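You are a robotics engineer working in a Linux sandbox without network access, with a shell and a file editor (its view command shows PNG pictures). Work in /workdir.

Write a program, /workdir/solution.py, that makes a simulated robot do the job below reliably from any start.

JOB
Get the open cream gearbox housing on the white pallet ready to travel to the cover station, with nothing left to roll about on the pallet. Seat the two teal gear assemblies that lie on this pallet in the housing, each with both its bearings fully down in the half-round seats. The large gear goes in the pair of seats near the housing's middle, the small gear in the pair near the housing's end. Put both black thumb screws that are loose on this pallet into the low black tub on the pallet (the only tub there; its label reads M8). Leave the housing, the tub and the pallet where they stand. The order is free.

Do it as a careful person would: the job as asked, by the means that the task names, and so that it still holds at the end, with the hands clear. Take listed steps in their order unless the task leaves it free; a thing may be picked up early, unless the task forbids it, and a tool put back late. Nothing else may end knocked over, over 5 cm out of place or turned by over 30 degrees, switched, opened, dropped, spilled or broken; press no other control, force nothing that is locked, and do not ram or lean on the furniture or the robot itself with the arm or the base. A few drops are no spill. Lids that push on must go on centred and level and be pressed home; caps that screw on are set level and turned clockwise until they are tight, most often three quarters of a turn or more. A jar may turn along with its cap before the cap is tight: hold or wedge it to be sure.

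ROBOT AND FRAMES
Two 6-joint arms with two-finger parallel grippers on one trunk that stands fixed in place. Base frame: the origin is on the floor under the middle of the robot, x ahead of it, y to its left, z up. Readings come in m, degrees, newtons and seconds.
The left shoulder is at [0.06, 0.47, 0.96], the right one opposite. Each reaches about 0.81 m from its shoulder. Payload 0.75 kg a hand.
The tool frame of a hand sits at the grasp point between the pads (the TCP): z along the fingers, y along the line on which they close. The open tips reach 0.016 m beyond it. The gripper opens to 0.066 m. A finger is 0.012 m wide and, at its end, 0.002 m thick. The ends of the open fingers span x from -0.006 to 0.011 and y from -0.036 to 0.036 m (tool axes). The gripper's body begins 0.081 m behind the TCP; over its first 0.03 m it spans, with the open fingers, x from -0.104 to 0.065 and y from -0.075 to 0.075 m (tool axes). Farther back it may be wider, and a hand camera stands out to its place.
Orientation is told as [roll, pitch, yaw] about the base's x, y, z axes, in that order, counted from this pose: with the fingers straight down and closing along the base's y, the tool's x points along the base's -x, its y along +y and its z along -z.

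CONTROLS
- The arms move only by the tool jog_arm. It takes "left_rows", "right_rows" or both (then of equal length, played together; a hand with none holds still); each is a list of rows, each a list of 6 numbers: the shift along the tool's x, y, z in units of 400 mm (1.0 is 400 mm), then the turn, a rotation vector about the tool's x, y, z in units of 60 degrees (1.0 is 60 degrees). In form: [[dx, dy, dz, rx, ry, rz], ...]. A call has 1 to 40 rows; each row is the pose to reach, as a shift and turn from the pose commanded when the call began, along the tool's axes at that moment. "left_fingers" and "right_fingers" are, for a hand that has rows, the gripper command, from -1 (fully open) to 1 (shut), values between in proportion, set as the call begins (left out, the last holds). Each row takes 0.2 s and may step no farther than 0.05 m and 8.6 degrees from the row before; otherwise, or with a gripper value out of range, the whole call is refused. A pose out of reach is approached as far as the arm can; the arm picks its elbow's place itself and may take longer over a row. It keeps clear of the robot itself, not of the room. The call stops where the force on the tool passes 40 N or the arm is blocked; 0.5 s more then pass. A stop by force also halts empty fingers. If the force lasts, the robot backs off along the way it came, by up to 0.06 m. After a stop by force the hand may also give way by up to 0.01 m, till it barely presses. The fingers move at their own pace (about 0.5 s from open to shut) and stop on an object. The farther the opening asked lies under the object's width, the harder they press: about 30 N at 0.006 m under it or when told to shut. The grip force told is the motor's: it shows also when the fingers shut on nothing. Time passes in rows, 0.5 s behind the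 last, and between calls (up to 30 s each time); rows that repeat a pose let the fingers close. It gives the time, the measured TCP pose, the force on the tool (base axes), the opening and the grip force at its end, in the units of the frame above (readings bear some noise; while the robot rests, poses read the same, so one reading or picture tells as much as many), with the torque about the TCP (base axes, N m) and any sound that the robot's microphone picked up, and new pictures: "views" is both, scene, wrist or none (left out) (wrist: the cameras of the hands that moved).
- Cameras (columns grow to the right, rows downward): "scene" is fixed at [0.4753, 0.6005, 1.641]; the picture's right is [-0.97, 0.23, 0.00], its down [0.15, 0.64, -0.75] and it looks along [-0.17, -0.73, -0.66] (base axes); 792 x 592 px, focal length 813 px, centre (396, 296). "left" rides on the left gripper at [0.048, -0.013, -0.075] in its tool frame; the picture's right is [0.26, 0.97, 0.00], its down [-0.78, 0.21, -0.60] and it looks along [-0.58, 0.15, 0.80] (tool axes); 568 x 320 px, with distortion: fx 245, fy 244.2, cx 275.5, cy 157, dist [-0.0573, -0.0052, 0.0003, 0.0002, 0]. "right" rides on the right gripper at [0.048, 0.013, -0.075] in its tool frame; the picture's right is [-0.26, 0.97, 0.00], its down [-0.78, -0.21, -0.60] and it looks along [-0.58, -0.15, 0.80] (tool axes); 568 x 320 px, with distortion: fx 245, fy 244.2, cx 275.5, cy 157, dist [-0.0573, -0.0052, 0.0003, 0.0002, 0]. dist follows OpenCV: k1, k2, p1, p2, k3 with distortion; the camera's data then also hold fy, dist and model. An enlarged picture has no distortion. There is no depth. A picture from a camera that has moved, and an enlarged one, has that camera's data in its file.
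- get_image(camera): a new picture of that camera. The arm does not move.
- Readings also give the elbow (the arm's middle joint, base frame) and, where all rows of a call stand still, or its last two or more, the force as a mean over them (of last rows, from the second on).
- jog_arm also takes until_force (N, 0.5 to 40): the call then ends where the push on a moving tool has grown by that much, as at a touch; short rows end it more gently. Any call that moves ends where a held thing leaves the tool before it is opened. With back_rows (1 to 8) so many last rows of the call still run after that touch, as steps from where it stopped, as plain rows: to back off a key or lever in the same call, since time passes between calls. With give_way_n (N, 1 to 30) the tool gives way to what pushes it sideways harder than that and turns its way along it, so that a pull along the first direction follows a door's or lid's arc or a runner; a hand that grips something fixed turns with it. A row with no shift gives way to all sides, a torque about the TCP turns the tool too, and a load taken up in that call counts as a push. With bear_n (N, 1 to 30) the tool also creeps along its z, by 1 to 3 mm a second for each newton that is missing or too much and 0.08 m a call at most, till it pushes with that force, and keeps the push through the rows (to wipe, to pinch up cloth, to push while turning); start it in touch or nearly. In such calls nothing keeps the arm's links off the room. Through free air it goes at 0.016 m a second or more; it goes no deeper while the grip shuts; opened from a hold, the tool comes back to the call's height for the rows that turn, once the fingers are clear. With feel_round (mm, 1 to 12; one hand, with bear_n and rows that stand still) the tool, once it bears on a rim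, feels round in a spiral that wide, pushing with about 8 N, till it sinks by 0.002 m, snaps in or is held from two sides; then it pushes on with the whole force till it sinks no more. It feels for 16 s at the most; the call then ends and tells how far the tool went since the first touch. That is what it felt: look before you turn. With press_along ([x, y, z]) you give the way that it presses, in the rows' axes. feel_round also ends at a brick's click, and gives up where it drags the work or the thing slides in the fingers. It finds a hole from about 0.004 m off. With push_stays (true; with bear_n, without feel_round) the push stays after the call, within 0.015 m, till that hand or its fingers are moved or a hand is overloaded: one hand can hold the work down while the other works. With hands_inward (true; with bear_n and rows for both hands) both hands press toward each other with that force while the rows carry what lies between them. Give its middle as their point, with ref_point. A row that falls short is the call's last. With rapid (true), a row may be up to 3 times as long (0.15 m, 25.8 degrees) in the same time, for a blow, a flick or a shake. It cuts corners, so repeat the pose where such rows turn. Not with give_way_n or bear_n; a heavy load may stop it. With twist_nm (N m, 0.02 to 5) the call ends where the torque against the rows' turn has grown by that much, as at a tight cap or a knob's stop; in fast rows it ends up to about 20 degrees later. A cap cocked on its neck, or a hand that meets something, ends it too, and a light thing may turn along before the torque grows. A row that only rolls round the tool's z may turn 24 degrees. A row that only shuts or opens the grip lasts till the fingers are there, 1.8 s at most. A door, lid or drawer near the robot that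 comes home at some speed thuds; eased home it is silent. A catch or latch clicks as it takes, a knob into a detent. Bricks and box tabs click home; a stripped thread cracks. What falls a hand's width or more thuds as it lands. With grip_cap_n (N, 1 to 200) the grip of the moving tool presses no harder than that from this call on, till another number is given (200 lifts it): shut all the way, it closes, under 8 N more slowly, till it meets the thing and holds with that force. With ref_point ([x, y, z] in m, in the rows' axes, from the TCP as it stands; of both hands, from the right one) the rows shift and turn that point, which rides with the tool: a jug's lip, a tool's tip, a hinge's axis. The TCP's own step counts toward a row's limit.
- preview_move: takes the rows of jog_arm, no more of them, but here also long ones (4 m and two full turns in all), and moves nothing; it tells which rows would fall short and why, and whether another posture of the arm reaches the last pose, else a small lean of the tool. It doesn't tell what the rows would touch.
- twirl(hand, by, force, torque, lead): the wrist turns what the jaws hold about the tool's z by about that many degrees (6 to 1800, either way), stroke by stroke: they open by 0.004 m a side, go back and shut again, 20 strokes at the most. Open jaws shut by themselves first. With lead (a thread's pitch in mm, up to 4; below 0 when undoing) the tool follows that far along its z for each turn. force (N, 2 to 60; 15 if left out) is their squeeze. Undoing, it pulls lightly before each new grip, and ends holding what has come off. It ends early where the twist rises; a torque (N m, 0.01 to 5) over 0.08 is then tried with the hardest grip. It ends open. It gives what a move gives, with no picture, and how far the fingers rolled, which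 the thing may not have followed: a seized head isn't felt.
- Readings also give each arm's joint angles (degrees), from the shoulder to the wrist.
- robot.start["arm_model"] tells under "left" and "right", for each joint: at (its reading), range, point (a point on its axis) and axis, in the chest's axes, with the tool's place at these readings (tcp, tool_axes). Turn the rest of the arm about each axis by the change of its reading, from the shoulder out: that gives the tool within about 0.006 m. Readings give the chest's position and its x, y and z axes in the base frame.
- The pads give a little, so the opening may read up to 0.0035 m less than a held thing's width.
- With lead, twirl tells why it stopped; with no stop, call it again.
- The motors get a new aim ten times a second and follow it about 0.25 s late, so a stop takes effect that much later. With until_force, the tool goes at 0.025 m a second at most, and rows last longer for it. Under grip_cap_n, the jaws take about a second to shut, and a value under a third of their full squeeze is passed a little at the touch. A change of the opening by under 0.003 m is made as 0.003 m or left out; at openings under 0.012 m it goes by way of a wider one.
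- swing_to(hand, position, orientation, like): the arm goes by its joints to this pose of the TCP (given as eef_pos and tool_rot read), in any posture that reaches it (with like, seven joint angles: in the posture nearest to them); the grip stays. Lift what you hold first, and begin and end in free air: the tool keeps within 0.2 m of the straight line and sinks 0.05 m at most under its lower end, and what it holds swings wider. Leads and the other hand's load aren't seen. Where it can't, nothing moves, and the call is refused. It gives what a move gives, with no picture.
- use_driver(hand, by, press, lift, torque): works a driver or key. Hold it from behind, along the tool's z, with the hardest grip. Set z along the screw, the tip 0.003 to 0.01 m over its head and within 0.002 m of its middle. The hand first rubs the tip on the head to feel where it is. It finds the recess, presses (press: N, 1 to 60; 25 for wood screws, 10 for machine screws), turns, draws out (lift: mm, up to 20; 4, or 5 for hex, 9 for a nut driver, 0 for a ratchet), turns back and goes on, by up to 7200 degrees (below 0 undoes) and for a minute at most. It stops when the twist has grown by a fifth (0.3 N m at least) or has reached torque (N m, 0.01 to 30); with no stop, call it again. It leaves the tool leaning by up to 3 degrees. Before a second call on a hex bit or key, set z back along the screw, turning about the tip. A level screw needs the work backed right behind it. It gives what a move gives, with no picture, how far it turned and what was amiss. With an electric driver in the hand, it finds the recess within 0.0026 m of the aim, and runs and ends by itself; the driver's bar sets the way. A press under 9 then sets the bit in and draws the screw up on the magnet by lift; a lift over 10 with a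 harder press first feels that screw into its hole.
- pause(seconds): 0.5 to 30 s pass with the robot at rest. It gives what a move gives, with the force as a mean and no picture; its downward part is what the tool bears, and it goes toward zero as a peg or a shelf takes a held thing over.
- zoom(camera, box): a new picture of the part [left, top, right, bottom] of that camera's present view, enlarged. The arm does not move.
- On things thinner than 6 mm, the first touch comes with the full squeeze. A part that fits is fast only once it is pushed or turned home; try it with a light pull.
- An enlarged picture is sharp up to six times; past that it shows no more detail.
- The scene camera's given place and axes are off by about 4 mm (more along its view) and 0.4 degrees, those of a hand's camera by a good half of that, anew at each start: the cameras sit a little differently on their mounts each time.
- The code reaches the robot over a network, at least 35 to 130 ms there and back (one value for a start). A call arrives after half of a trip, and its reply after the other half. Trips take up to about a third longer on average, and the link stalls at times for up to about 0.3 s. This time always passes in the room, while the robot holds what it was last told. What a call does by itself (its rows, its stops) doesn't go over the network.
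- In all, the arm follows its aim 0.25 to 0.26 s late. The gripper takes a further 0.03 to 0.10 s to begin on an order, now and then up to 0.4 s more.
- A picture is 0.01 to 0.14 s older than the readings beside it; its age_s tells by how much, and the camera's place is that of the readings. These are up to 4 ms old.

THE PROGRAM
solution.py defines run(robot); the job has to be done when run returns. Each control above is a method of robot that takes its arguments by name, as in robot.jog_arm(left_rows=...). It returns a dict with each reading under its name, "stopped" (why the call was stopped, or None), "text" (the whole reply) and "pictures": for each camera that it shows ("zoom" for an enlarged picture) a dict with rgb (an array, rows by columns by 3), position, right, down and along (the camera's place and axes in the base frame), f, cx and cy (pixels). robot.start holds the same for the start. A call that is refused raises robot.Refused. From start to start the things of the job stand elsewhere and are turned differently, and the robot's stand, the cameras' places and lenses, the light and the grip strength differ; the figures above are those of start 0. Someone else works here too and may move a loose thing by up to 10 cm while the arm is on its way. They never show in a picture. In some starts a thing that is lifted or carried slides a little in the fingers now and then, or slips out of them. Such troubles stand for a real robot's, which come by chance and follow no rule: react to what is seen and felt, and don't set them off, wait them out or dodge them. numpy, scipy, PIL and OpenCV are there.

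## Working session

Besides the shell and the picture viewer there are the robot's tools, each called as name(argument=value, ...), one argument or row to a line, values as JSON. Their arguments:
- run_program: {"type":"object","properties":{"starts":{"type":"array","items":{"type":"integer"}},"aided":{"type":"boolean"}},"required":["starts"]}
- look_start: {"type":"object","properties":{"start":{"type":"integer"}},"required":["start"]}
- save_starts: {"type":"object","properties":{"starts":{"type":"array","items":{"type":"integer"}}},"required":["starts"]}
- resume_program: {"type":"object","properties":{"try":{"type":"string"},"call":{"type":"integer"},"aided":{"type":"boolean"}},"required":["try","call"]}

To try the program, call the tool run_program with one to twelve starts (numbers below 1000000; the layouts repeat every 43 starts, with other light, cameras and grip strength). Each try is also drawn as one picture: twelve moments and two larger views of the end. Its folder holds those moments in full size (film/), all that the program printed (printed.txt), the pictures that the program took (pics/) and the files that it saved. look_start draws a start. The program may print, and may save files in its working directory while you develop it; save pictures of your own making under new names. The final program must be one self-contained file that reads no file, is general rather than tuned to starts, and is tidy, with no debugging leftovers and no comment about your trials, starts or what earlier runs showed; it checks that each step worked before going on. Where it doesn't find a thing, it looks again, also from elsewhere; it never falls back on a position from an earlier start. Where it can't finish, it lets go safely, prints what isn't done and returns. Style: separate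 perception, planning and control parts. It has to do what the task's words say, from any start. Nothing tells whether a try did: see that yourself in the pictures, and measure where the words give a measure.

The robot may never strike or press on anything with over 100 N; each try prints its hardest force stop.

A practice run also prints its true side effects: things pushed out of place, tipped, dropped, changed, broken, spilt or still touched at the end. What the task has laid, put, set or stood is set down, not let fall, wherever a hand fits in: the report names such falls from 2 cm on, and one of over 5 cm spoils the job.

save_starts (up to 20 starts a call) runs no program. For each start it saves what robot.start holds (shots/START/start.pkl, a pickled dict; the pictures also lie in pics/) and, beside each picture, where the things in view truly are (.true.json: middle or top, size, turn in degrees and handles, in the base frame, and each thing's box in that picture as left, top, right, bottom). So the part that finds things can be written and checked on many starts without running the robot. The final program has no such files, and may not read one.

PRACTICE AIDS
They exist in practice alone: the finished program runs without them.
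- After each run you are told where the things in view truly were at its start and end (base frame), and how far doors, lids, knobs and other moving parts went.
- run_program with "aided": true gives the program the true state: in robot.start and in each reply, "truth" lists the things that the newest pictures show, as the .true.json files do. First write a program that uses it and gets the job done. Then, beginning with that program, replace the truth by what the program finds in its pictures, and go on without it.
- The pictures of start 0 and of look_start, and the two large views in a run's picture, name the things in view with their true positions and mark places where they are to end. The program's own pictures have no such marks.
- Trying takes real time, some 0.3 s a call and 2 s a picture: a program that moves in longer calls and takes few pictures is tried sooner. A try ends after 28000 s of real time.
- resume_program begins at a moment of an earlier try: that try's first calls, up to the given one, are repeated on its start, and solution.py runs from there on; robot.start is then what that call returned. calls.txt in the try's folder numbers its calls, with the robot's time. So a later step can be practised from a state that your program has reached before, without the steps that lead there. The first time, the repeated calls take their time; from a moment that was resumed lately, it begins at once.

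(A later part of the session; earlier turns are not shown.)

```bash
cd /workdir && cat src/a_geometry.py src/b_shapes.py
```

```text
"""Seat two gear assemblies in the gearbox housing and put two thumb screws into the tub.

Parts: geometry, shapes, perception, planning, control, and the job itself.
Lengths are in metres; a pose is a 4 x 4 matrix.
"""
import collections
import itertools

import cv2
import numpy as np
from scipy.linalg import block_diag
from scipy.spatial import ConvexHull
from scipy.spatial.transform import Rotation

# ======================================================================================
# Geometry: these take single vectors and poses as well as stacks of them
# ======================================================================================

MM = 0.001
DEG = np.pi / 180
X, Y, Z = np.eye(3)


def norm(v):
    return np.linalg.norm(v, axis=-1)


def unit(v):
    return np.asarray(v, float) / np.maximum(norm(v), 1e-12)[..., None]


def dot(a, b):
    return np.sum(a * b, axis=-1)


def times(amounts, vectors):
    return np.asarray(amounts)[..., None] * vectors


def grid(*choices):
    """All combinations of the choices, as one array for each."""
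    return [values.ravel() for values in np.meshgrid(*choices, indexing="ij")]


def rotation(vector):
    return Rotation.from_rotvec(np.array(vector, float)).as_matrix()


def rotate(matrix, vector):
    return (matrix @ np.asarray(vector)[..., None])[..., 0]


def pose_of(position=(0, 0, 0), axes=np.eye(3)):
    pose = np.zeros(np.broadcast_shapes(np.shape(position)[:-1], axes.shape[:-2]) + (4, 4))
    pose[..., :3, :3], pose[..., :3, 3], pose[..., 3, 3] = axes, position, 1
    return pose


def flat_pose(position, yaw):
    return pose_of(position, rotation(times(yaw, Z)))


def yaw_of(pose):
    return np.arctan2(pose[..., 1, 0], pose[..., 0, 0])


def axes_from(z, y):
    """Right-handed axes with this z, and y as near to the given one as it can be."""
    z = unit(z)
    y = unit(y - times(dot(z, y), z))
    return np.stack(np.broadcast_arrays(np.cross(y, z), y, z), axis=-1)


def inverse(pose):
    back = np.swapaxes(pose[..., :3, :3], -1, -2)
    return pose_of(-rotate(back, pose[..., :3, 3]), back)


def apply(pose, points):
    """Many points under one pose, or one point under many poses."""
    return np.asarray(points) @ np.swapaxes(pose[..., :3, :3], -1, -2) + pose[..., :3, 3]


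def shifted(pose, shift):
    return pose_of(pose[..., :3, 3] + shift, pose[..., :3, :3])


def turned(pose, vector, pivot=None):
    """The pose turned by a rotation vector about a point (left out: about its own origin)."""
    pivot = pose[..., :3, 3] if pivot is None else pivot
    turn = rotation(vector)
    return pose_of(pivot + rotate(turn, pose[..., :3, 3] - pivot), turn @ pose[..., :3, :3])


def difference(start, end):
    """Shift and rotation vector, six numbers, that take one pose to another."""
    return np.append(end[:3, 3] - start[:3, 3], Rotation.from_matrix(end[:3, :3] @ start[:3, :3].T).as_rotvec())


def remoteness(start, end):
    """The distance between two poses, a turn counting as the way that it moves the hand."""
    change = difference(start, end)
    return np.hypot(norm(change[:3]), 0.2 * norm(change[3:]))


def changed(pose, change, pivot=None):
    return shifted(turned(pose, change[..., 3:], pivot), change[..., :3])


def carry_over(lever):
    """The matrix that turns a small shift and turn at one point into those at a point this far from it."""
    return np.block([[np.eye(3), np.cross(lever, np.eye(3))], [np.zeros((3, 3)), np.eye(3)]])


def turn_onto(a, b):
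    """The shortest rotation vector that takes direction a to direction b."""
    axis = np.cross(unit(a), unit(b))
    return times(np.arctan2(norm(axis), dot(unit(a), unit(b))), unit(axis))


# ======================================================================================
# Shapes: what the parts and the gripper look like, and the room they take up
# ======================================================================================

PALLET_TOP = 0.92
LIGHT, TEAL = 0, 1  # picture channels that edges are looked for in


class Edges:
    """Points on a body's edges, each with its tangent and a direction into the face it bounds.

    sign tells whether that face is higher (1) or lower (-1) in the channel, or either (0).
    """

    def __init__(self, rows):
        self.rows = rows
        self.point, self.tangent, self.inward = rows[:, 0:3], rows[:, 3:6], rows[:, 6:9]
        self.channel, self.sign = rows[:, 9].astype(int), rows[:, 10]

    def __len__(self):
        return len(self.rows)

    def __getitem__(self, which):
        return Edges(self.rows[which])

    @staticmethod
    def make(point, tangent, inward, channel, sign):
        columns = [np.broadcast_to(v, point.shape) for v in (point, tangent, inward)]
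        return Edges(np.hstack(columns + [np.tile([channel, sign], (len(point), 1))]))

    @staticmethod
    def join(parts):
        return Edges(np.vstack([part.rows for part in parts]))


def line_edge(start, end, inward, sign, channel=LIGHT, step=2.5 * MM):
    start, end = np.asarray(start, float), np.asarray(end, float)
    count = max(1, int(norm(end - start) / step))
    share = (np.arange(count)[:, None] + 0.5) / count
    return Edges.make(start + share * (end - start), unit(end - start), inward, channel, sign)


def arc_edge(centre, u, v, radius, span, sign, step=2.5 * MM):
    """An arc from direction u towards v; the face it bounds lies inside it."""
    count = max(3, int(radius * span / step))
    angle = (np.arange(count)[:, None] + 0.5) / count * span
    out = np.cos(angle) * u + np.sin(angle) * v
    return Edges.make(centre + radius * out, np.cos(angle) * v - np.sin(angle) * u, -out, LIGHT, sign)


def box_distance(points, low, high, corner=0.0):
    """Signed distance to a box whose upright edges are rounded."""
    low, high = np.asarray(low, float), np.asarray(high, float)
    q = np.abs(points - (low + high) / 2) - (high - low) / 2
    a, b = q[..., 0] + corner, q[..., 1] + corner
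    side = np.hypot(np.maximum(a, 0), np.maximum(b, 0)) + np.minimum(np.maximum(a, b), 0) - corner
    return extruded(side, q[..., 2])


def extruded(side, end):
    return np.hypot(np.maximum(side, 0), np.maximum(end, 0)) + np.minimum(np.maximum(side, end), 0)


def box_surface(low, high, step):
    axes = [np.linspace(a, b, 2 + int((b - a) / step)) for a, b in zip(low, high)]
    points = np.stack(np.meshgrid(*axes), axis=-1).reshape(-1, 3)
    return points[np.any((points == low) | (points == high), axis=1)] * MM


def lying(height, yaws, pitch=0.0):
    """Poses at a height above the pallet's top, pitched, then turned by each of the yaws, in degrees."""
    return flat_pose((PALLET_TOP + height) * Z, np.array(yaws) * DEG) @ pose_of(axes=rotation(pitch * DEG * Y))


class Pallet:
    """Origin in the middle of the top face, a rectangle with its corners cut off."""
    name = "pallet"
    rests = lying(0.0, range(-6, 7, 2))
    radius = 0.25
    half = np.array([191, 175]) * MM
    cut = 36 * MM

    def __init__(self):
        quarter = [self.half * (1, 0), self.half - (0, self.cut), self.half - (self.cut, 0), self.half * (0, 1)]
        parts = []
        for signs in itertools.product((-1, 1), repeat=2):
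            corners = [np.append(corner * signs, 0) for corner in quarter]
            parts += [line_edge(a, b, -unit(a + b), 1, step=step * MM) for a, b, step in zip(corners, corners[1:], (7, 3, 7))]
        self._edges = Edges.join(parts)

    def edges(self, eye):
        return self._edges

    def beyond(self, points):
        """How far outside the outline the points are, seen from above."""
        q = np.abs(points[..., :2]) - self.half
        return np.maximum(q.max(axis=-1), (q.sum(axis=-1) + self.cut) / np.sqrt(2))

    def spots(self, step, border):
        """A grid of points on the top face that keep this far inside the outline."""
        spots = np.stack(grid(*(np.arange(-half + border, half - border, step) for half in self.half), [0.0]), axis=1)
        return spots[self.beyond(spots) < MM - border]

    def distance(self, points):
        return np.maximum(self.beyond(points), points[..., 2])


class Housing:
    """Origin in the middle of the top face, x along the shafts, y towards the roomy end."""
    name = "housing"
    rests = lying(78 * MM, range(0, 360, 4))
    least_share, least_count = 0.7, 120
    radius = 0.125
    seat_y = {"large gear": 13.5 * MM, "small gear": -52.5 * MM}

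    def __init__(self):
        parts = []
        for side in (-1, 1):
            def across(y, x0, x1, inward):
                parts.append(line_edge(np.array([side * x0, y, 0]) * MM, np.array([side * x1, y, 0]) * MM, inward * Y, 1))

            def along(x, y0, y1, inward):
                parts.append(line_edge(np.array([side * x, y0, 0]) * MM, np.array([side * x, y1, 0]) * MM, side * inward * X, 1))

            for y0, y1 in ((-84.7, -63.3), (-41.7, 2.7), (24.3, 48.5)):  # outer lips
                along(66.8, y0 + 1, y1 - 1, -1)
                across(y0, 54.5, 66, 1)
                across(y1, 54.5, 66, -1)
            for y0, y1 in ((-76, -64), (-41, -29), (-10, 2), (25, 37)):
                along(53.2, y0, y1, 1)
            for y0, y1 in ((-28.5, -10.5), (37.5, 82.7)):  # lands beside the seats
                along(30, y0 + 1, y1 - 1, 1)
            along(52, 50, 87, -1)
            for seat in (13.5, -52.5):
                across(seat + 24, 31, 52, 1)
                across(seat - 24, 31, 52, -1)
                for x, radius in ((30, 24), (53.2, 10.8), (66.8, 10.8)):
                    parts.append(arc_edge(np.array([side * x, seat, 0]) * MM, Y, -Z, radius * MM, np.pi, 0, 4 * MM))
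            for end, inner in ((1, 82.7), (-1, -84.9)):  # end flanges
                across(inner, 0, 29, end)
                across(end * 110.5, 0, 27, -end)
                parts.append(arc_edge(np.array([side * 27, end * 85.5, 0]) * MM, side * X, end * Y, 25 * MM, np.pi / 2, 1))
        for y in (101.5, -98.5):  # brass inserts
            parts.append(arc_edge(y * MM * Y, X, Y, 3.4 * MM, 2 * np.pi, -1, 2 * MM))
        self._edges = Edges.join(parts)

    def edges(self, eye):
        return self._edges

    def distance(self, points):
        p = points / MM
        x, y, z = np.abs(p[..., 0]), p[..., 1], p[..., 2]
        solid = np.minimum.reduce([box_distance(p, (-52, -110.5, -8), (52, 110.5, 0), 25),
                                   box_distance(p, (-45, -98, -78), (45, 96, 0), 12),
                                   box_distance(p, (-56, -108, -78), (56, 106, -72), 18),
                                   box_distance(p, (-67, -84.7, -32), (67, 48.5, 0))])
        off_axis = np.hypot(np.minimum(np.abs(y - 13.5), np.abs(y + 52.5)), z)
        hollow = np.minimum.reduce([box_distance(p, (-30, -84.9, -72), (30, 82.7, 200)),
                                    extruded(off_axis - 24, x - 53), off_axis - 10.8])
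        return np.maximum(solid, -hollow) * MM

    def seat(self, gear_name):
        return self.seat_y[gear_name] * Y


class Tub:
    """Origin in the middle of its underside."""
    name = "tub"
    rests = lying(0.0, range(0, 180, 6))
    least_share, least_count = 0.68, 45
    colour, swatch = "black", box_surface((-62, -42, 5), (62, 42, 48), 20)
    radius = 0.1
    half = np.array([70, 50]) * MM
    height = 52 * MM
    floor = 3 * MM
    inset = 3.5 * MM

    def edges(self, eye):
        parts = []
        for out, run, reach, length in ((X, Y, *self.half), (Y, X, *self.half[::-1])):
            for side in (-1, 1):
                normal, ends = side * out, (length - 8 * MM) * run
                facing = (eye - reach * normal) @ normal > 0
                outline = (reach - 2 * MM) * normal if facing else reach * normal + (self.height - 0.5 * MM) * Z
                parts.append(line_edge(outline - ends, outline + ends, Z if facing else -Z - normal, -1, step=3 * MM))
                if not facing:  # the floor shows lighter than the walls
                    foot = (reach - self.inset) * normal + (self.floor + MM) * Z
                    parts.append(line_edge(foot - ends, foot + ends, -normal, 1, step=5 * MM))
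        for sx, sy in itertools.product((-1, 1), repeat=2):
            corner = np.append(self.half * (sx, sy), 0)
            if ((eye - corner)[0] * sx > 0) != ((eye - corner)[1] * sy > 0):
                inward = -unit([sx, sy, 0])
                parts.append(line_edge(corner + 5 * MM * (inward + Z), corner + 2.5 * MM * inward + 48 * MM * Z, inward, -1, step=3 * MM))
        return Edges.join(parts)

    def contains(self, point):
        return bool(np.all(np.abs(point[:2]) < self.half) and point[2] < self.height)

    def distance(self, points):
        inner = self.half - 2.5 * MM
        return np.maximum(box_distance(points, (*-self.half, 0), (*self.half, self.height), 6 * MM),
                          -box_distance(points, (*-inner, self.floor), (*inner, 1.0), 4 * MM))


class Spindle:
    """A row of cylinders along x, each given as start, end, radius and rounding in mm, and its look."""
    LOOKS = {"teal": (TEAL, 1), "dark": (LIGHT, -1), "metal": (LIGHT, 0)}

    def __init__(self, name, cylinders, grip_width, step):
        self.name, self.grip_width, self.step = name, grip_width * MM, step * MM
        self.cylinders = [(*np.array(sizes) * MM, look) for *sizes, look in cylinders]
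        self.radius = max(np.hypot(max(-a, b), r) for a, b, r, *_ in self.cylinders)
        _, _, girth, _, self.colour = self.cylinders[0]
        self.swatch = arc_edge(0 * X, Y, Z, girth - 4 * MM, 2 * np.pi, 0, girth / 4).point
        self.surface = np.vstack([arc_edge(x * X, Y, Z, r, 2 * np.pi, 0, max(r / 4, 3 * MM)).point
                                  for a, b, r, *_ in self.cylinders for x in np.linspace(a, b, 2 + int((b - a) / 0.01))])

    def edges(self, eye):
        """The outline as seen from the eye."""
        off_axis = max(np.hypot(eye[1], eye[2]), 1e-6)
        parts = []
        for start, end, radius, rounding, look in self.cylinders:
            if look is None:
                continue
            channel, sign = self.LOOKS[look]
            for side in (-1, 1) if off_axis > radius else ():
                angle = np.arctan2(eye[2], eye[1]) + side * np.arccos(radius / off_axis)
                out = np.array([0, np.cos(angle), np.sin(angle)])
                parts.append(line_edge((start + MM) * X + radius * out, (end - MM) * X + radius * out, -out, sign, channel, 0.6 * self.step))
            for x, normal in ((start, -X), (end, X)):
                if self.distance(x * X + MM * normal + radius * Y) < 0:
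                    continue
                rim = arc_edge(x * X - rounding * normal, Y, Z, radius - rounding - 2 * MM * (look == "teal"), 2 * np.pi, sign, self.step)
                side_on, end_on = dot(rim.point - eye, rim.inward), dot(eye - rim.point, normal)
                out = unit(times(np.abs(side_on), normal) - times(np.abs(end_on), rim.inward))
                parts.append(Edges.make(rim.point + rounding * out, rim.tangent, -out, channel, sign)[side_on * end_on < 0])
        return Edges.join(parts)

    def distance(self, points):
        x, r = points[..., 0], np.hypot(points[..., 1], points[..., 2])
        return np.minimum.reduce([extruded(r - radius + rounding, np.abs(x - (a + b) / 2) - (b - a) / 2 + rounding) - rounding
                                  for a, b, radius, rounding, _ in self.cylinders])


class Gear(Spindle):
    """Origin in the middle of the wheel; the long end of the shaft points along x."""
    least_share, least_count = 0.52, 70
    span = 44 * MM  # from the middle to the middle of a bearing

    def __init__(self, name, wheel_radius, wheel_width, hub_radius, short_end):
        half = wheel_width / 2
        super().__init__(name, [(-half, half, wheel_radius, 0, "teal"), (-37, 37, hub_radius, 0, "dark"),
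                                (-51, -37, 23.5, 1, "metal"), (37, 51, 23.5, 1, "metal"),
                                (-short_end, -51, 6.85, 0.5, "dark"), (51, 88.5, 6.85, 0.5, "dark")], wheel_width, 2.5)
        self.wheel_radius, self.hub_radius = wheel_radius * MM, hub_radius * MM
        self.rests = lying(self.wheel_radius, range(0, 360, 8))
        self.odd_rests = np.vstack([lying(height, range(0, 360, 8), pitch) for pitch in (-16, 0, 16)
                                    for height in (self.wheel_radius, 85 * MM, 78 * MM + self.wheel_radius)])

    def edges(self, eye):
        """The outline, and the rims of the bearings' black seals, which lie a little deeper than their faces."""
        parts = [super().edges(eye)]
        for x, way in ((-51, -1), (-37, 1), (37, -1), (51, 1)):
            sight = unit(eye - x * MM * X)
            if way * sight[0] > 0.2:
                parts.append(arc_edge((x * X + 0.9 * sight * (0, 1, 1) / abs(sight[0])) * MM, Y, Z, 19.6 * MM, 2 * np.pi, -1, self.step))
        return Edges.join(parts)


class Screw(Spindle):
    """Origin in the middle of the knob; x points away from the shank."""
    least_share, least_count = 0.7, 40
    span = 14 * MM
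    rests = lying(28.5 * MM, [0], -90)
    odd_rests = np.vstack([lying(8 * MM, range(0, 360, 20), -14), lying(5.5 * MM, [0], 90)])

    def __init__(self):
        super().__init__("thumb screw", [(-5.5, 5.5, 9, 0.7, "dark"), (-11.5, -5.5, 5.5, 0, None), (-28.5, -11.5, 3, 0.5, "metal")], 18, 1.5)


PALLET, HOUSING, TUB, SCREW = Pallet(), Housing(), Tub(), Screw()
GEARS = LARGE_GEAR, SMALL_GEAR = Gear("large gear", 46, 24, 14.1, 66), Gear("small gear", 24, 27, 12, 59)


class Convex:
    """A convex solid given by its corners."""

    def __init__(self, corners):
        self.corners = np.asarray(corners, float)
        self.planes = ConvexHull(self.corners).equations
        self.radius = norm(self.corners).max()

    def distance(self, points):
        return (points @ self.planes[:, :3].T + self.planes[:, 3]).max(axis=-1)


class Body:
    """A shape at a pose."""

    def __init__(self, shape, pose):
        self.shape, self.pose = shape, pose

    @property
    def position(self):
        return self.pose[:3, 3]

    def distance(self, points):
        return self.shape.distance((points - self.position) @ self.pose[:3, :3])

    def nudge(self, change):
        self.pose = changed(self.pose, change)


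FULL_GAP = 66 * MM
TIPS = np.array([4, 0, 16]) * MM  # the point between the fingertips, in the tool frame
# Sections of a finger in the tool frame, mm: z, least and greatest x, inner and outer y from the jaw.
FINGER_SECTIONS = [(16, -0.9, 8.9, 0.1, 2.3), (-24, -14.9, 17.2, 4.0, 19.4), (-36, -20, 20, 5, 24),
                   (-50, -27, 29, 6, 27), (-75, -28, 27, 6.5, 27)]
# Boxes round the rail, the wrist, the camera and the bracket opposite it, mm.
HAND_BOXES = [((-20, -76, -104), (20, 76, -73)), ((-40, -36, -200), (36, 36, -95)),
              ((20, -27, -96), (66, 27, -72)), ((-116, -24, -140), (-60, 24, -94))]


def finger_corners(sections, side):
    """Corners of each section, in order round it, for the jaw at y = 0."""
    return np.array([[(x0, side * y0, z), (x1, side * y0, z), (x1, side * y1, z), (x0, side * y1, z)]
                     for z, x0, x1, y0, y1 in sections]) * MM


class Fingertips:
    """The outlines of both fingertips as their own hand's camera sees them."""
    radius = 0.1

    def __init__(self, gap):
        parts = []
        for side in (-1, 1):
            tip, back = finger_corners(FINGER_SECTIONS[:2], side) + side * gap / 2 * Y
            parts += [line_edge(tip[2], back[2], -X, -1, step=2 * MM), line_edge(tip[0], back[0], side * Y, -1, step=2 * MM),
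                      line_edge(tip[0] + MM * X, tip[1] - MM * X, side * Y - Z, -1, step=0.8 * MM)]
        self._edges = Edges.join(parts)

    def edges(self, eye):
        return self._edges

    def distance(self, points):
        return np.full(points.shape[:-1], 1.0)


FINGER_PARTS = [(side, Convex(finger_corners(part, side).reshape(-1, 3)))
                for side in (-1, 1) for part in (FINGER_SECTIONS[:3], FINGER_SECTIONS[2:])]


def finger_surface(side):
    levels = np.array([16, 12, 8, 4, 0, -5, -10, -16, -24, -30, -36, -43, -50, -58, -66, -75])
    table = np.array(FINGER_SECTIONS)[::-1]
    corners = finger_corners(np.stack([np.interp(levels, table[:, 0], column) for column in table.T], axis=1), side)
    return np.vstack([corners + share * (np.roll(corners, 1, axis=1) - corners) for share in (0, 1 / 3, 2 / 3)]).reshape(-1, 3)


FINGER_SURFACES = {side: finger_surface(side) for side in (-1, 1)}
HAND_SURFACE = np.vstack([box_surface(low, high, 16) for low, high in HAND_BOXES])


def finger_points(gap):
    return np.vstack([points + side * gap / 2 * Y for side, points in FINGER_SURFACES.items()])


class Bulk:
    """The room that a hand takes up with its fingers at some gap, and with a load posed in the tool frame."""

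    def __init__(self, gap, load=None):
        self.parts = [Body(part, pose_of(side * gap / 2 * Y)) for side, part in FINGER_PARTS]
        self.points = np.vstack([finger_points(gap), HAND_SURFACE])
        if load:
            self.parts.append(load)
            self.points = np.vstack([self.points, apply(load.pose, load.shape.surface)])

    def screens(self, tool):
        """The bodies that block the view of the hand's own camera."""
        return [Body(part.shape, tool @ part.pose) for part in self.parts]
```

```bash
cd /workdir && cat src/c_perception.py
```

```text
# ======================================================================================
# Perception
# ======================================================================================

def camera_pose(picture):
    """The reported pose of a picture's camera: x right, y down, z along the view."""
    return pose_of(picture["position"], axes_from(np.array(picture["along"]), np.array(picture["down"])))


class Camera:
    """A pinhole camera at a pose."""

    def __init__(self, pose, focal, centre, size):
        self.pose, self.focal, self.centre, self.size = pose, focal, np.array(centre), np.array(size)

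    def at(self, pose):
        return Camera(pose, self.focal, self.centre, self.size)

    @property
    def eye(self):
        return self.pose[:3, 3]

    def project(self, points):
        local = (points - self.eye) @ self.pose[:3, :3]
        return self.centre + self.focal * local[..., :2] / np.maximum(local[..., 2:], 1e-3)

    def ray(self, pixels):
        flat = (np.asarray(pixels, float) - self.centre) / self.focal
        return unit(np.concatenate([flat, np.ones_like(flat[..., :1])], axis=-1) @ self.pose[:3, :3].T)

    def on_level(self, pixels, height):
        ray = self.ray(pixels)
        return self.eye + ray * (height - self.eye[2]) / np.minimum(ray[..., 2:], -1e-3)

    def inside(self, pixels, margin=3):
        return np.all((pixels >= margin) & (pixels <= self.size - 1 - margin), axis=-1)


class View(Camera):
    """An undistorted picture, with its camera."""
    BINS = 16

    def __init__(self, rgb, pose, focal, centre):
        super().__init__(pose, focal, centre, rgb.shape[1::-1])
        self.rgb = rgb
        red, green, blue = cv2.split(cv2.GaussianBlur(self.rgb.astype(np.float32), (0, 0), 0.8))
        self.light = 0.4 * red + 0.4 * green + 0.2 * blue
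        self.teal = np.clip((np.minimum(green, 1.25 * blue) - red) / (green + red + 25), 0, 0.35)
        level = cv2.GaussianBlur(self.light, (0, 0), 6) + 40
        self.gradients = [(cv2.Sobel(channel, cv2.CV_32F, 1, 0) / 8 * gain, cv2.Sobel(channel, cv2.CV_32F, 0, 1) / 8 * gain)
                          for channel, gain in ((self.light, 1 / level), (self.teal, 2.5))]
        self._responses = {}
        self.offset, self.carrier, self.place = None, self.pose, np.eye(4)

    @staticmethod
    def of(picture):
        return View(picture["rgb"], camera_pose(picture), picture["f"], (picture["cx"] - 0.5, picture["cy"] - 0.5))

    def plumb(self, middle, half, step):
        """The square round a point as seen from the same eye looking straight down, a pixel to a step on its level."""
        count = int(2 * half / step)
        camera = Camera(pose_of(self.eye, np.diag([1.0, -1.0, -1.0])), (self.eye - middle)[2] / step, (0, 0), (count, count))
        camera.centre = count / 2 - camera.project(middle)
        pixels = np.stack(np.meshgrid(range(count), range(count)), axis=-1)
        source = self.project(camera.on_level(pixels, middle[2])).astype(np.float32)
        smooth = cv2.GaussianBlur(self.rgb, (0, 0), 0.3 * step * self.focal / norm(self.eye - middle))
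        return View(cv2.remap(smooth, source, None, cv2.INTER_LINEAR, borderValue=(90, 90, 90)), camera.pose, camera.focal, camera.centre)

    def mount(self, offset, carrier, place):
        """Put the camera at its place on a carrier whose reported pose is off by the offset."""
        self.offset, self.carrier, self.place = offset, carrier, place
        self.pose = offset.true(carrier) @ place
        return self

    @staticmethod
    def sample(image, pixels):
        pixels = np.asarray(pixels, np.float32)
        grid = pixels.reshape(len(pixels), -1, 2)
        return cv2.remap(image, grid, None, cv2.INTER_LINEAR, borderMode=cv2.BORDER_REPLICATE).reshape(pixels.shape[:-1])

    def shows(self, colour, points):
        """Which of the points appear in the colour: teal, dark or black."""
        pixels = self.project(points)
        if colour == "teal":
            return self.sample(self.teal, pixels) > 0.12
        return self.sample(self.light, pixels) < {"dark": 0.52, "black": 0.4}[colour] * np.percentile(self.light, 90)

    def response(self, channel, direction, either_way, slack):
        """How well each pixel lies near an edge that rises in one of BINS directions."""
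        key = (channel, direction % (self.BINS // 2) if either_way else direction, either_way, slack)
        if key not in self._responses:
            angle = 2 * np.pi * direction / self.BINS
            gx, gy = self.gradients[channel]
            size = np.hypot(gx, gy) + 1e-6
            agreement = (gx * np.float32(np.cos(angle)) + gy * np.float32(np.sin(angle))) / size
            agreement = np.abs(agreement) if either_way else np.maximum(agreement, 0)
            value = agreement ** 6 * size ** 2 / (size ** 2 + 0.015 ** 2)
            value = cv2.dilate(value, np.ones((2 * slack - 1,) * 2, np.uint8))
            self._responses[key] = cv2.GaussianBlur(value, (0, 0), 0.7 * slack)
        return self._responses[key]


def unobstructed(points, eye, bodies, margin):
    """Which points can be seen from the eye past the bodies, found by walking along each ray."""
    length = norm(eye - points)
    direction = (eye - points) / length[:, None]
    clear = np.ones(len(points), bool)
    for body in bodies:
        nearest = np.sum((body.position - points) * direction, axis=1)
        miss = norm(points + direction * nearest[:, None] - body.position)
        rays = np.flatnonzero(clear & (miss < body.shape.radius + margin))
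        walked = np.maximum(2 * MM, nearest[rays] - body.shape.radius)
        end = np.minimum(length[rays], nearest[rays] + body.shape.radius)
        for _ in range(45):
            going = walked < end
            rays, walked, end = rays[going], walked[going], end[going]
            if not len(rays):
                break
            room = body.distance(points[rays] + direction[rays] * walked[:, None])
            hit = room < margin
            clear[rays[hit]] = False
            walked = np.where(hit, np.inf, walked + np.maximum(room - margin, 1.5 * MM))
    return clear


def in_sight(camera, points, bodies):
    """Which points lie well within the camera's picture and behind none of the bodies."""
    seen = camera.inside(camera.project(points), 12)
    seen[seen] = unobstructed(points[seen], camera.eye, bodies, -0.15 * MM)
    return seen


def visible_edges(view, body, others, margin=1.5 * MM):
    """The body's edges that neither it nor the other bodies hide."""
    edges = body.shape.edges(apply(inverse(body.pose), view.eye))
    points = apply(body.pose, edges.point)
    keep = unobstructed(points, view.eye, [body], -0.15 * MM)
    keep[keep] = unobstructed(points[keep], view.eye, others, margin)
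    return edges[keep]


def project_edges(view, pose, edges):
    """Pixels of the edges, and their normals in the picture, pointing up the expected slope."""
    pixels = view.project(apply(pose, edges.point))
    tangent = unit(view.project(apply(pose, edges.point + 1e-4 * edges.tangent)) - pixels)
    inward = view.project(apply(pose, edges.point + 1e-4 * edges.inward)) - pixels
    normal = tangent[:, ::-1] * (1, -1)
    flip = np.where(np.sum(normal * inward, axis=1) < 0, -1, 1) * np.where(edges.sign < 0, -1, 1)
    return pixels, normal * flip[:, None]


def slide_edges(view, pose, edges, reach, slack=2):
    """How well the edges match when slid over the picture by up to reach pixels each way."""
    pixels, normal = project_edges(view, pose, edges)
    direction = np.round(np.arctan2(normal[:, 1], normal[:, 0]) / (2 * np.pi) * View.BINS).astype(int) % View.BINS
    total = np.zeros((2 * reach + 1,) * 2, np.float32)
    for (u, v), channel, way, sign in zip(np.round(pixels).astype(int), edges.channel, direction, edges.sign):
        u0, u1 = max(u - reach, 0), min(u + reach + 1, view.size[0])
        v0, v1 = max(v - reach, 0), min(v + reach + 1, view.size[1])
        if u0 < u1 and v0 < v1:
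            patch = view.response(channel, way, sign == 0, slack)[v0:v1, u0:u1]
            total[v0 - v + reach:v1 - v + reach, u0 - u + reach:u1 - u + reach] += patch if sign else 0.6 * patch
    total /= max(len(edges), 1)
    _, score, _, place = cv2.minMaxLoc(total)
    return score, np.array(place, float) - reach


def match_edges(view, pose, edges, reach):
    """For each edge point: how far along its normal the picture's edge lies, and how strong it is."""
    pixels, normal = project_edges(view, pose, edges)
    offsets = np.arange(-reach - 0.5, reach + 0.6, 0.5)
    spots = pixels[:, None] + offsets[None, :, None] * normal[:, None]
    slope = np.zeros(spots.shape[:2])
    for channel, (gx, gy) in enumerate(view.gradients):
        these = edges.channel == channel
        if these.any():
            x, y = view.sample(gx, spots[these]), view.sample(gy, spots[these])
            rise = x * normal[these, :1] + y * normal[these, 1:]
            slope[these] = rise * (rise / (np.hypot(x, y) + 1e-6)) ** 4
    slope = np.where(edges.sign[:, None] == 0, np.abs(slope), slope)
    before, here, after = slope[:, :-2], slope[:, 1:-1], slope[:, 2:]
    strength = np.where((here >= before) & (here > after) & (here > 0.004), here / (np.abs(here) + 0.02), 0)
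    best = np.argmax(strength * np.exp(-0.5 * (offsets[1:-1] / (0.7 * reach)) ** 2), axis=1)
    row = np.arange(len(best))
    before, here, after = before[row, best], here[row, best], after[row, best]
    fine = 0.25 * (before - after) / np.minimum(before - 2 * here + after, -1e-9)
    return pixels, normal, offsets[1:-1][best] + np.clip(fine, -0.5, 0.5), strength[row, best] * view.inside(pixels)


class Fit:
    """A fitted pose, with the share of the edges in view that match and their number."""

    def __init__(self, shape, pose, share=0.0, count=0, information=None):
        self.pose, self.share, self.count, self.information = pose, share, count, information
        self.evidence = count * (share - (0.42 if shape in GEARS else 0.5))  # glints hide many of a gear's edges


def fit_edges(view, body, others, covariance, prior=None, reaches=(5, 4, 3, 2.5, 2, 2, 1.5)):
    """Refine a body's pose on the picture's edges.

    covariance tells how far the pose may be from the prior: three shifts and three turns, base axes.
    """
    pose, prior = body.pose, body.pose if prior is None else prior
    stiffness = np.linalg.inv(covariance)
    for step, reach in enumerate(reaches):
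        if step % 3 == 0:
            edges = visible_edges(view, Body(body.shape, pose), others)
            edges = edges[view.inside(view.project(apply(pose, edges.point)))]
            if len(edges) < 8:
                return Fit(body.shape, pose)
        pixels, normal, offset, strength = match_edges(view, pose, edges, reach)
        points = apply(pose, edges.point)
        pull = np.stack([np.sum((view.project(points + 1e-5 * axis) - pixels) * normal, axis=1) / 1e-5 for axis in (X, Y, Z)], axis=1)
        jacobian = np.hstack([pull, np.cross(points - pose[:3, 3], pull)])
        back, change = difference(pose, prior), np.zeros(6)
        for _ in range(4):
            weight = strength / (1 + ((offset - jacobian @ change) / (0.4 * reach)) ** 2) ** 2
            information = jacobian.T @ (weight[:, None] * jacobian) + stiffness
            change = np.linalg.solve(information, jacobian.T @ (weight * offset) + stiffness @ back)
        pose = changed(pose, change)
    matched = (strength > 0.25) & (np.abs(offset - jacobian @ change) < np.clip(0.6 * MM * norm(pull), 1.0, 1.6))
    return Fit(body.shape, pose, matched.mean(), int(matched.sum()), information - stiffness)


def fit_near(view, body, others, covariance, reach, spins=(0.0,), depths=(1.0,)):
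    """Fit a body that may show up to reach pixels from where it is expected, and turned in the picture."""
    edges = visible_edges(view, body, others)
    edges = edges[view.inside(view.project(apply(body.pose, edges.point)), -reach)]
    if len(edges) < 8:
        return Fit(body.shape, body.pose)
    edges = edges[::1 + len(edges) // 220]
    pivot = apply(body.pose, edges.point.mean(axis=0))
    sight, tries = pivot - view.eye, []
    for spin, depth in itertools.product(spins, depths):
        pose = shifted(turned(body.pose, spin * unit(sight), pivot), (depth - 1) * sight)
        score, slide = slide_edges(view, pose, edges, reach)
        tries.append((score, turned(pose, turn_onto(sight, view.ray(view.project(pivot) + slide)), view.eye)))
    tries.sort(key=lambda t: -t[0])
    fits = [fit_edges(view, Body(body.shape, pose), others, covariance, body.pose) for _, pose in tries[:3]]
    return max(fits, key=lambda fit: fit.share * fit.count)


def spread_of(shift, turn):
    """A covariance from standard deviations in mm and degrees, one for all axes or one for each."""
    return np.diag(np.concatenate([np.broadcast_to(shift, 3) * MM, np.broadcast_to(turn, 3) * DEG]) ** 2)


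def fit_expected(view, body, others, covariance):
    """Fit a body within the room that the covariance leaves it; None if too little of it is in view."""
    edges = visible_edges(view, body, others)
    points = apply(body.pose, edges.point)
    points = points[view.inside(view.project(points))]
    if len(points) < 25:
        return None
    middle = points.mean(axis=0)
    sight, distance = unit(middle - view.eye), norm(middle - view.eye)
    carry = carry_over(middle - body.position)[:3]
    shift = carry @ covariance @ carry.T
    along = np.sqrt(sight @ shift @ sight)
    across = np.sqrt(max(np.trace(shift) - along ** 2, 0))
    spin = np.sqrt(sight @ covariance[3:, 3:] @ sight)
    size = view.focal * np.sqrt(np.mean(norm(points - middle) ** 2)) / distance

    def steps(deviation):
        count = min(int(2 * deviation * size / 5 + 0.5), 2)
        return np.arange(-count, count + 1) * 2 * deviation / (count + 0.5)

    reach = int(np.clip(2.5 * view.focal * across / distance, 10, 70))
    return fit_near(view, body, others, covariance, reach, steps(spin), 1 + steps(along / distance))


def search(view, shape, poses, reach, others, covariance):
    """Slide a shape level from each of the poses, by up to reach; returns the best places with their fits, the clearest first."""
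    step, places = min(shape.radius / 50, 2.5 * MM), poses[:, :3, 3]
    middle = (places.min(axis=0) + places.max(axis=0)) / 2
    plumb = view.plumb(middle, np.abs(places - middle).max() + reach + 2 * shape.radius, step)
    tries = []
    for pose in poses:
        edges = visible_edges(plumb, Body(shape, pose), [])
        score, slide = slide_edges(plumb, pose, edges[::1 + len(edges) // 150], int(reach / step))
        tries.append((score, pose_of(plumb.on_level(plumb.project(pose[:3, 3]) + slide, pose[2, 3]), pose[:3, :3])))
    bodies = []
    for _, pose in sorted(tries, key=lambda t: -t[0]):
        if len(bodies) < 8 and all(norm(pose[:3, 3] - body.position) > 8 * MM or pose[:3, 0] @ body.pose[:3, 0] < 0.95 for body in bodies):
            bodies.append(Body(shape, pose))
    return sorted(((body, fit_near(view, body, others, covariance, 6)) for body in bodies), key=lambda found: -found[1].evidence)


def likely_poses(view, shape, rests, pallet, others, cell):
    """The resting poses, placed in each cell of the pallet where the view shows the shape's colour."""
    poses, spots = [], apply(pallet.pose, PALLET.spots(4 * MM, -8 * MM))
    for height in np.unique(rests[:, 2, 3]):
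        spots[:, 2] = height
        likely = spots[view.shows(shape.colour, spots)]
        cells = np.unique(np.round(likely[in_sight(view, likely, others)] * (1, 1, 0) / cell), axis=0) * cell
        poses += [shifted(rest, place) for rest in rests[rests[:, 2, 3] == height] for place in cells]
    return np.array(poses)


def coloured(view, body, others):
    """Whether a good part of the body is in sight, and shows its colour."""
    points = apply(body.pose, body.shape.swatch)
    seen = in_sight(view, points, others)
    return seen.mean() > 0.35 and view.shows(body.shape.colour, points[seen]).mean() > 0.6


class Offset:
    """How far the true pose of the scene camera lies from the reported one."""
    PRIOR = spread_of(5, 0.5)

    def __init__(self):
        self.values = np.zeros(len(self.PRIOR))

    def basis(self, reported):
        """The shift and turn that each of the values stands for, as columns."""
        return np.eye(6)

    def true(self, reported):
        return changed(reported, self.basis(reported) @ self.values)

    def reported(self, true):
        guess = true
        for _ in range(2 if true.ndim > 2 else 3):
            guess = changed(true, -self.basis(guess) @ self.values)
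        return guess

    def nudge(self, change):
        self.values = self.values + change


class HandOffset(Offset):
    """The same for a hand: the errors of six joints, a shift fixed in the tool, and a rest in base axes."""
    PRIOR = block_diag(np.diag([1.0, 1.0, 1.0, 3.0, 3.0, 3.0]) ** 2 * DEG ** 2, np.eye(3) * (1.2 * MM) ** 2, spread_of(2.5, 0.2))

    def __init__(self, jacobian):
        super().__init__()
        self.jacobian = jacobian

    def basis(self, reported):
        basis = np.zeros(reported.shape[:-2] + (6, 15))
        basis[..., :6], basis[..., :3, 6:9], basis[..., 9:] = self.jacobian(reported), reported[..., :3, :3], np.eye(6)
        return basis

    @staticmethod
    def drift(distance, sag):
        """What the offset may change by when the hand moves this far and the joints sag by this angle."""
        return block_diag(np.diag([0, sag, sag, sag, sag, 0]) ** 2, np.zeros((3, 3)),
                          spread_of(min(0.15 + 8 * distance, 1.2), min(0.03 + 1.5 * distance, 0.25)))


class Belief:
    """A Kalman filter over the poses of the things and the offsets of the cameras that see them."""

    def __init__(self):
        self.sizes, self.covariance = {}, np.zeros((0, 0))

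    def slot(self, member):
        start = sum(itertools.islice(self.sizes.values(), list(self.sizes).index(member)))
        return slice(start, start + self.sizes[member])

    def add(self, member, covariance):
        self.sizes[member] = len(covariance)
        self.covariance = block_diag(self.covariance, covariance)

    def remove(self, member):
        slot = self.slot(member)
        self.covariance = np.delete(np.delete(self.covariance, slot, 0), slot, 1)
        del self.sizes[member]

    def loosen(self, members, covariance):
        """Allow for one unknown change that these members share."""
        for a, b in itertools.product(members, repeat=2):
            self.covariance[self.slot(a), self.slot(b)] += covariance

    def _sighting(self, view, body):
        """How the pose in which the view shows the body depends on the members, and its covariance."""
        model = np.zeros((6, len(self.covariance)))
        model[:, self.slot(body)] = np.eye(6)
        model[:, self.slot(view.offset)] = -carry_over(body.position - view.carrier[:3, 3]) @ view.offset.basis(view.carrier)
        return model, model @ self.covariance @ model.T + spread_of(0.4, 0.25)

    def expected(self, view, body):
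        return self._sighting(view, body)[1]

    def update(self, view, body, fit):
        model, expected = self._sighting(view, body)
        gain = self.covariance @ model.T @ np.linalg.inv(expected)
        left = np.linalg.inv(np.linalg.inv(expected) + fit.information)
        change = gain @ difference(body.pose, fit.pose)
        self.covariance -= gain @ (expected - left) @ gain.T
        for member in self.sizes:
            member.nudge(change[self.slot(member)])
        view.mount(view.offset, view.carrier, view.place)


def convincing(fit, body, covariance):
    """Whether a fit rests on enough matching edges, and lies within the room that the covariance leaves."""
    if fit is None or fit.evidence < 8:
        return False
    change = difference(body.pose, fit.pose)
    return change @ np.linalg.solve(covariance, change) < 30


def fit_held(view, held, tool, screens):
    """The pose of a held thing, which may have slid in the fingers or swung round between them; None if it does not show."""
    swings = np.array([0, 25, -25, 50, -50, 75, -75]) * DEG
    swung = [Body(held.shape, turned(held.pose, swing * tool[:3, 1], apply(tool, TIPS - 4 * MM * Z))) for swing in swings]
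    for guesses, spread in (([held], spread_of(3, 4)), (swung, spread_of(5, 10))):
        fits = [(fit_expected(view, guess, screens, spread), guess) for guess in guesses]
        fits = [fit for fit, guess in fits if convincing(fit, guess, spread)]
        if fits:
            return max(fits, key=lambda fit: fit.evidence).pose
    return None


class World:
    """The pallet and the things on it, as far as they are known."""
    WORKSPACE = np.array([0.52, 0.05, 0.0])  # the middle of the ground that the arms share
    RESTING = spread_of((30, 30, 0.6), (0.3, 0.3, 5))  # how far a thing may be from the usual resting pose it is found in
    FALLEN = spread_of((30, 30, 15), 10)  # the same for an odd one

    def __init__(self):
        self.belief, self.pallet, self.things = Belief(), None, []
        self.doubted = set()  # things that may no longer be where they were
        self.screws_in_tub = 0
        self.mirages = []  # places where a screw was made out from afar, but not from near by

    def add(self, body, covariance):
        self.things.append(body)
        self.belief.add(body, covariance)

    def remove(self, body):
        self.things.remove(body)
        self.doubted.discard(body)
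        self.belief.remove(body)

    def all(self, shape):
        return [body for body in self.things if body.shape is shape]

    def one(self, shape):
        return next(iter(self.all(shape)), None)

    def others(self, body):
        return [other for other in self.things if other is not body]

    def missing(self):
        """The shapes of the things that are not accounted for."""
        shapes = [shape for shape in (HOUSING, TUB, *GEARS) if self.one(shape) in self.doubted | {None}]
        return [PALLET] * (self.pallet is None) + shapes + [SCREW] * (2 - self.screws_in_tub - len(self.all(SCREW)))

    def stir(self):
        """Allow for a push having rolled the pallet along its track, and shifted the things on it."""
        self.belief.loosen(self.things, spread_of((0.5, 4, 0), 0))
        for body in self.things:
            self.belief.loosen([body], spread_of((1, 1, 0), (0, 0, 0.5)))

    def observe(self, view, screens):
        """Learn from the things that the view shows about where they are expected, the clearest first; returns them."""
        seen, pending = [], self.things
        while True:
            spreads = {body: self.belief.expected(view, body) for body in pending}
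            fits = {body: fit_expected(view, body, screens + self.others(body), spreads[body]) for body in pending}
            good = [body for body in pending if convincing(fits[body], body, spreads[body])]
            if not good:
                self.doubted -= set(seen)
                return seen
            seen.append(max(good, key=lambda body: fits[body].evidence))
            self.belief.update(view, seen[-1], fits[seen[-1]])
            pending = [body for body in pending if fits[body] and body not in seen]

    def plausible(self, view, body, others):
        """Whether a loose thing would be on the pallet, in a free place that shows its colour."""
        if body.shape is SCREW and (sum(norm(body.position - place) < 12 * MM for place in self.mirages) > 1
                                    or any(TUB.contains(apply(inverse(tub.pose), body.position)) for tub in self.all(TUB))):
            return False
        swatch = apply(body.pose, body.shape.swatch)
        return (PALLET.beyond(apply(inverse(self.pallet.pose), body.position)) < 5 * MM and coloured(view, body, others)
                and all(other.distance(swatch).min() > -5 * MM for other in others))

    def find(self, view, screens, shape, fallen=False):
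        """Search the view for one more screw, or for the one thing of another shape."""
        former = None if shape is SCREW else self.one(shape)
        others, spread = screens + self.others(former), self.FALLEN if fallen else self.RESTING
        if shape is HOUSING:
            poses, reach = shifted(shape.rests, self.WORKSPACE), 0.3
        else:
            cell = min(shape.radius, 60 * MM)
            poses, reach = likely_poses(view, shape, shape.odd_rests if fallen else shape.rests, self.pallet, others, cell), 0.6 * cell
        for body, fit in search(view, shape, poses, reach, others, spread + spread_of(4, 0.6)) if len(poses) else []:
            clear = fit.share > shape.least_share and fit.count > shape.least_count
            if clear and (shape is HOUSING or self.plausible(view, Body(shape, fit.pose), others)):
                if former:
                    self.remove(former)
                    former.pose, body = body.pose, former
                self.add(body, spread)
                self.belief.update(view, body, fit_edges(view, Body(shape, fit.pose), others, self.belief.expected(view, body), body.pose))
                return True
        return False

    def find_pallet(self, view, screens):
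        """Search the view for the pallet that the housing stands on."""
        poses = shifted(PALLET.rests, self.one(HOUSING).position * (1, 1, 0))
        _, fit = search(view, PALLET, poses, 0.17, screens + self.things, spread_of((10, 10, 5), (0.5, 0.5, 2)))[0]
        if fit.share > 0.6 and fit.count > 80:
            self.pallet = Body(PALLET, flat_pose(fit.pose[:3, 3] * (1, 1, 0) + PALLET_TOP * Z, yaw_of(fit.pose)))

    def locate(self, view, screens):
        """Search the view for the housing and for the pallet, as far as they are missing."""
        if HOUSING in self.missing():
            self.find(view, screens, HOUSING)
        if self.pallet is None and self.one(HOUSING):
            self.find_pallet(view, screens)

    def survey(self, view, screens, fallen):
        """Search the view for everything that is missing; if told so, also for what may have fallen."""
        self.locate(view, screens)
        for shape in self.missing() if self.pallet else ():
            if shape is not HOUSING and not self.find(view, screens, shape) and fallen and shape is not TUB:
                self.find(view, screens, shape, fallen)
```

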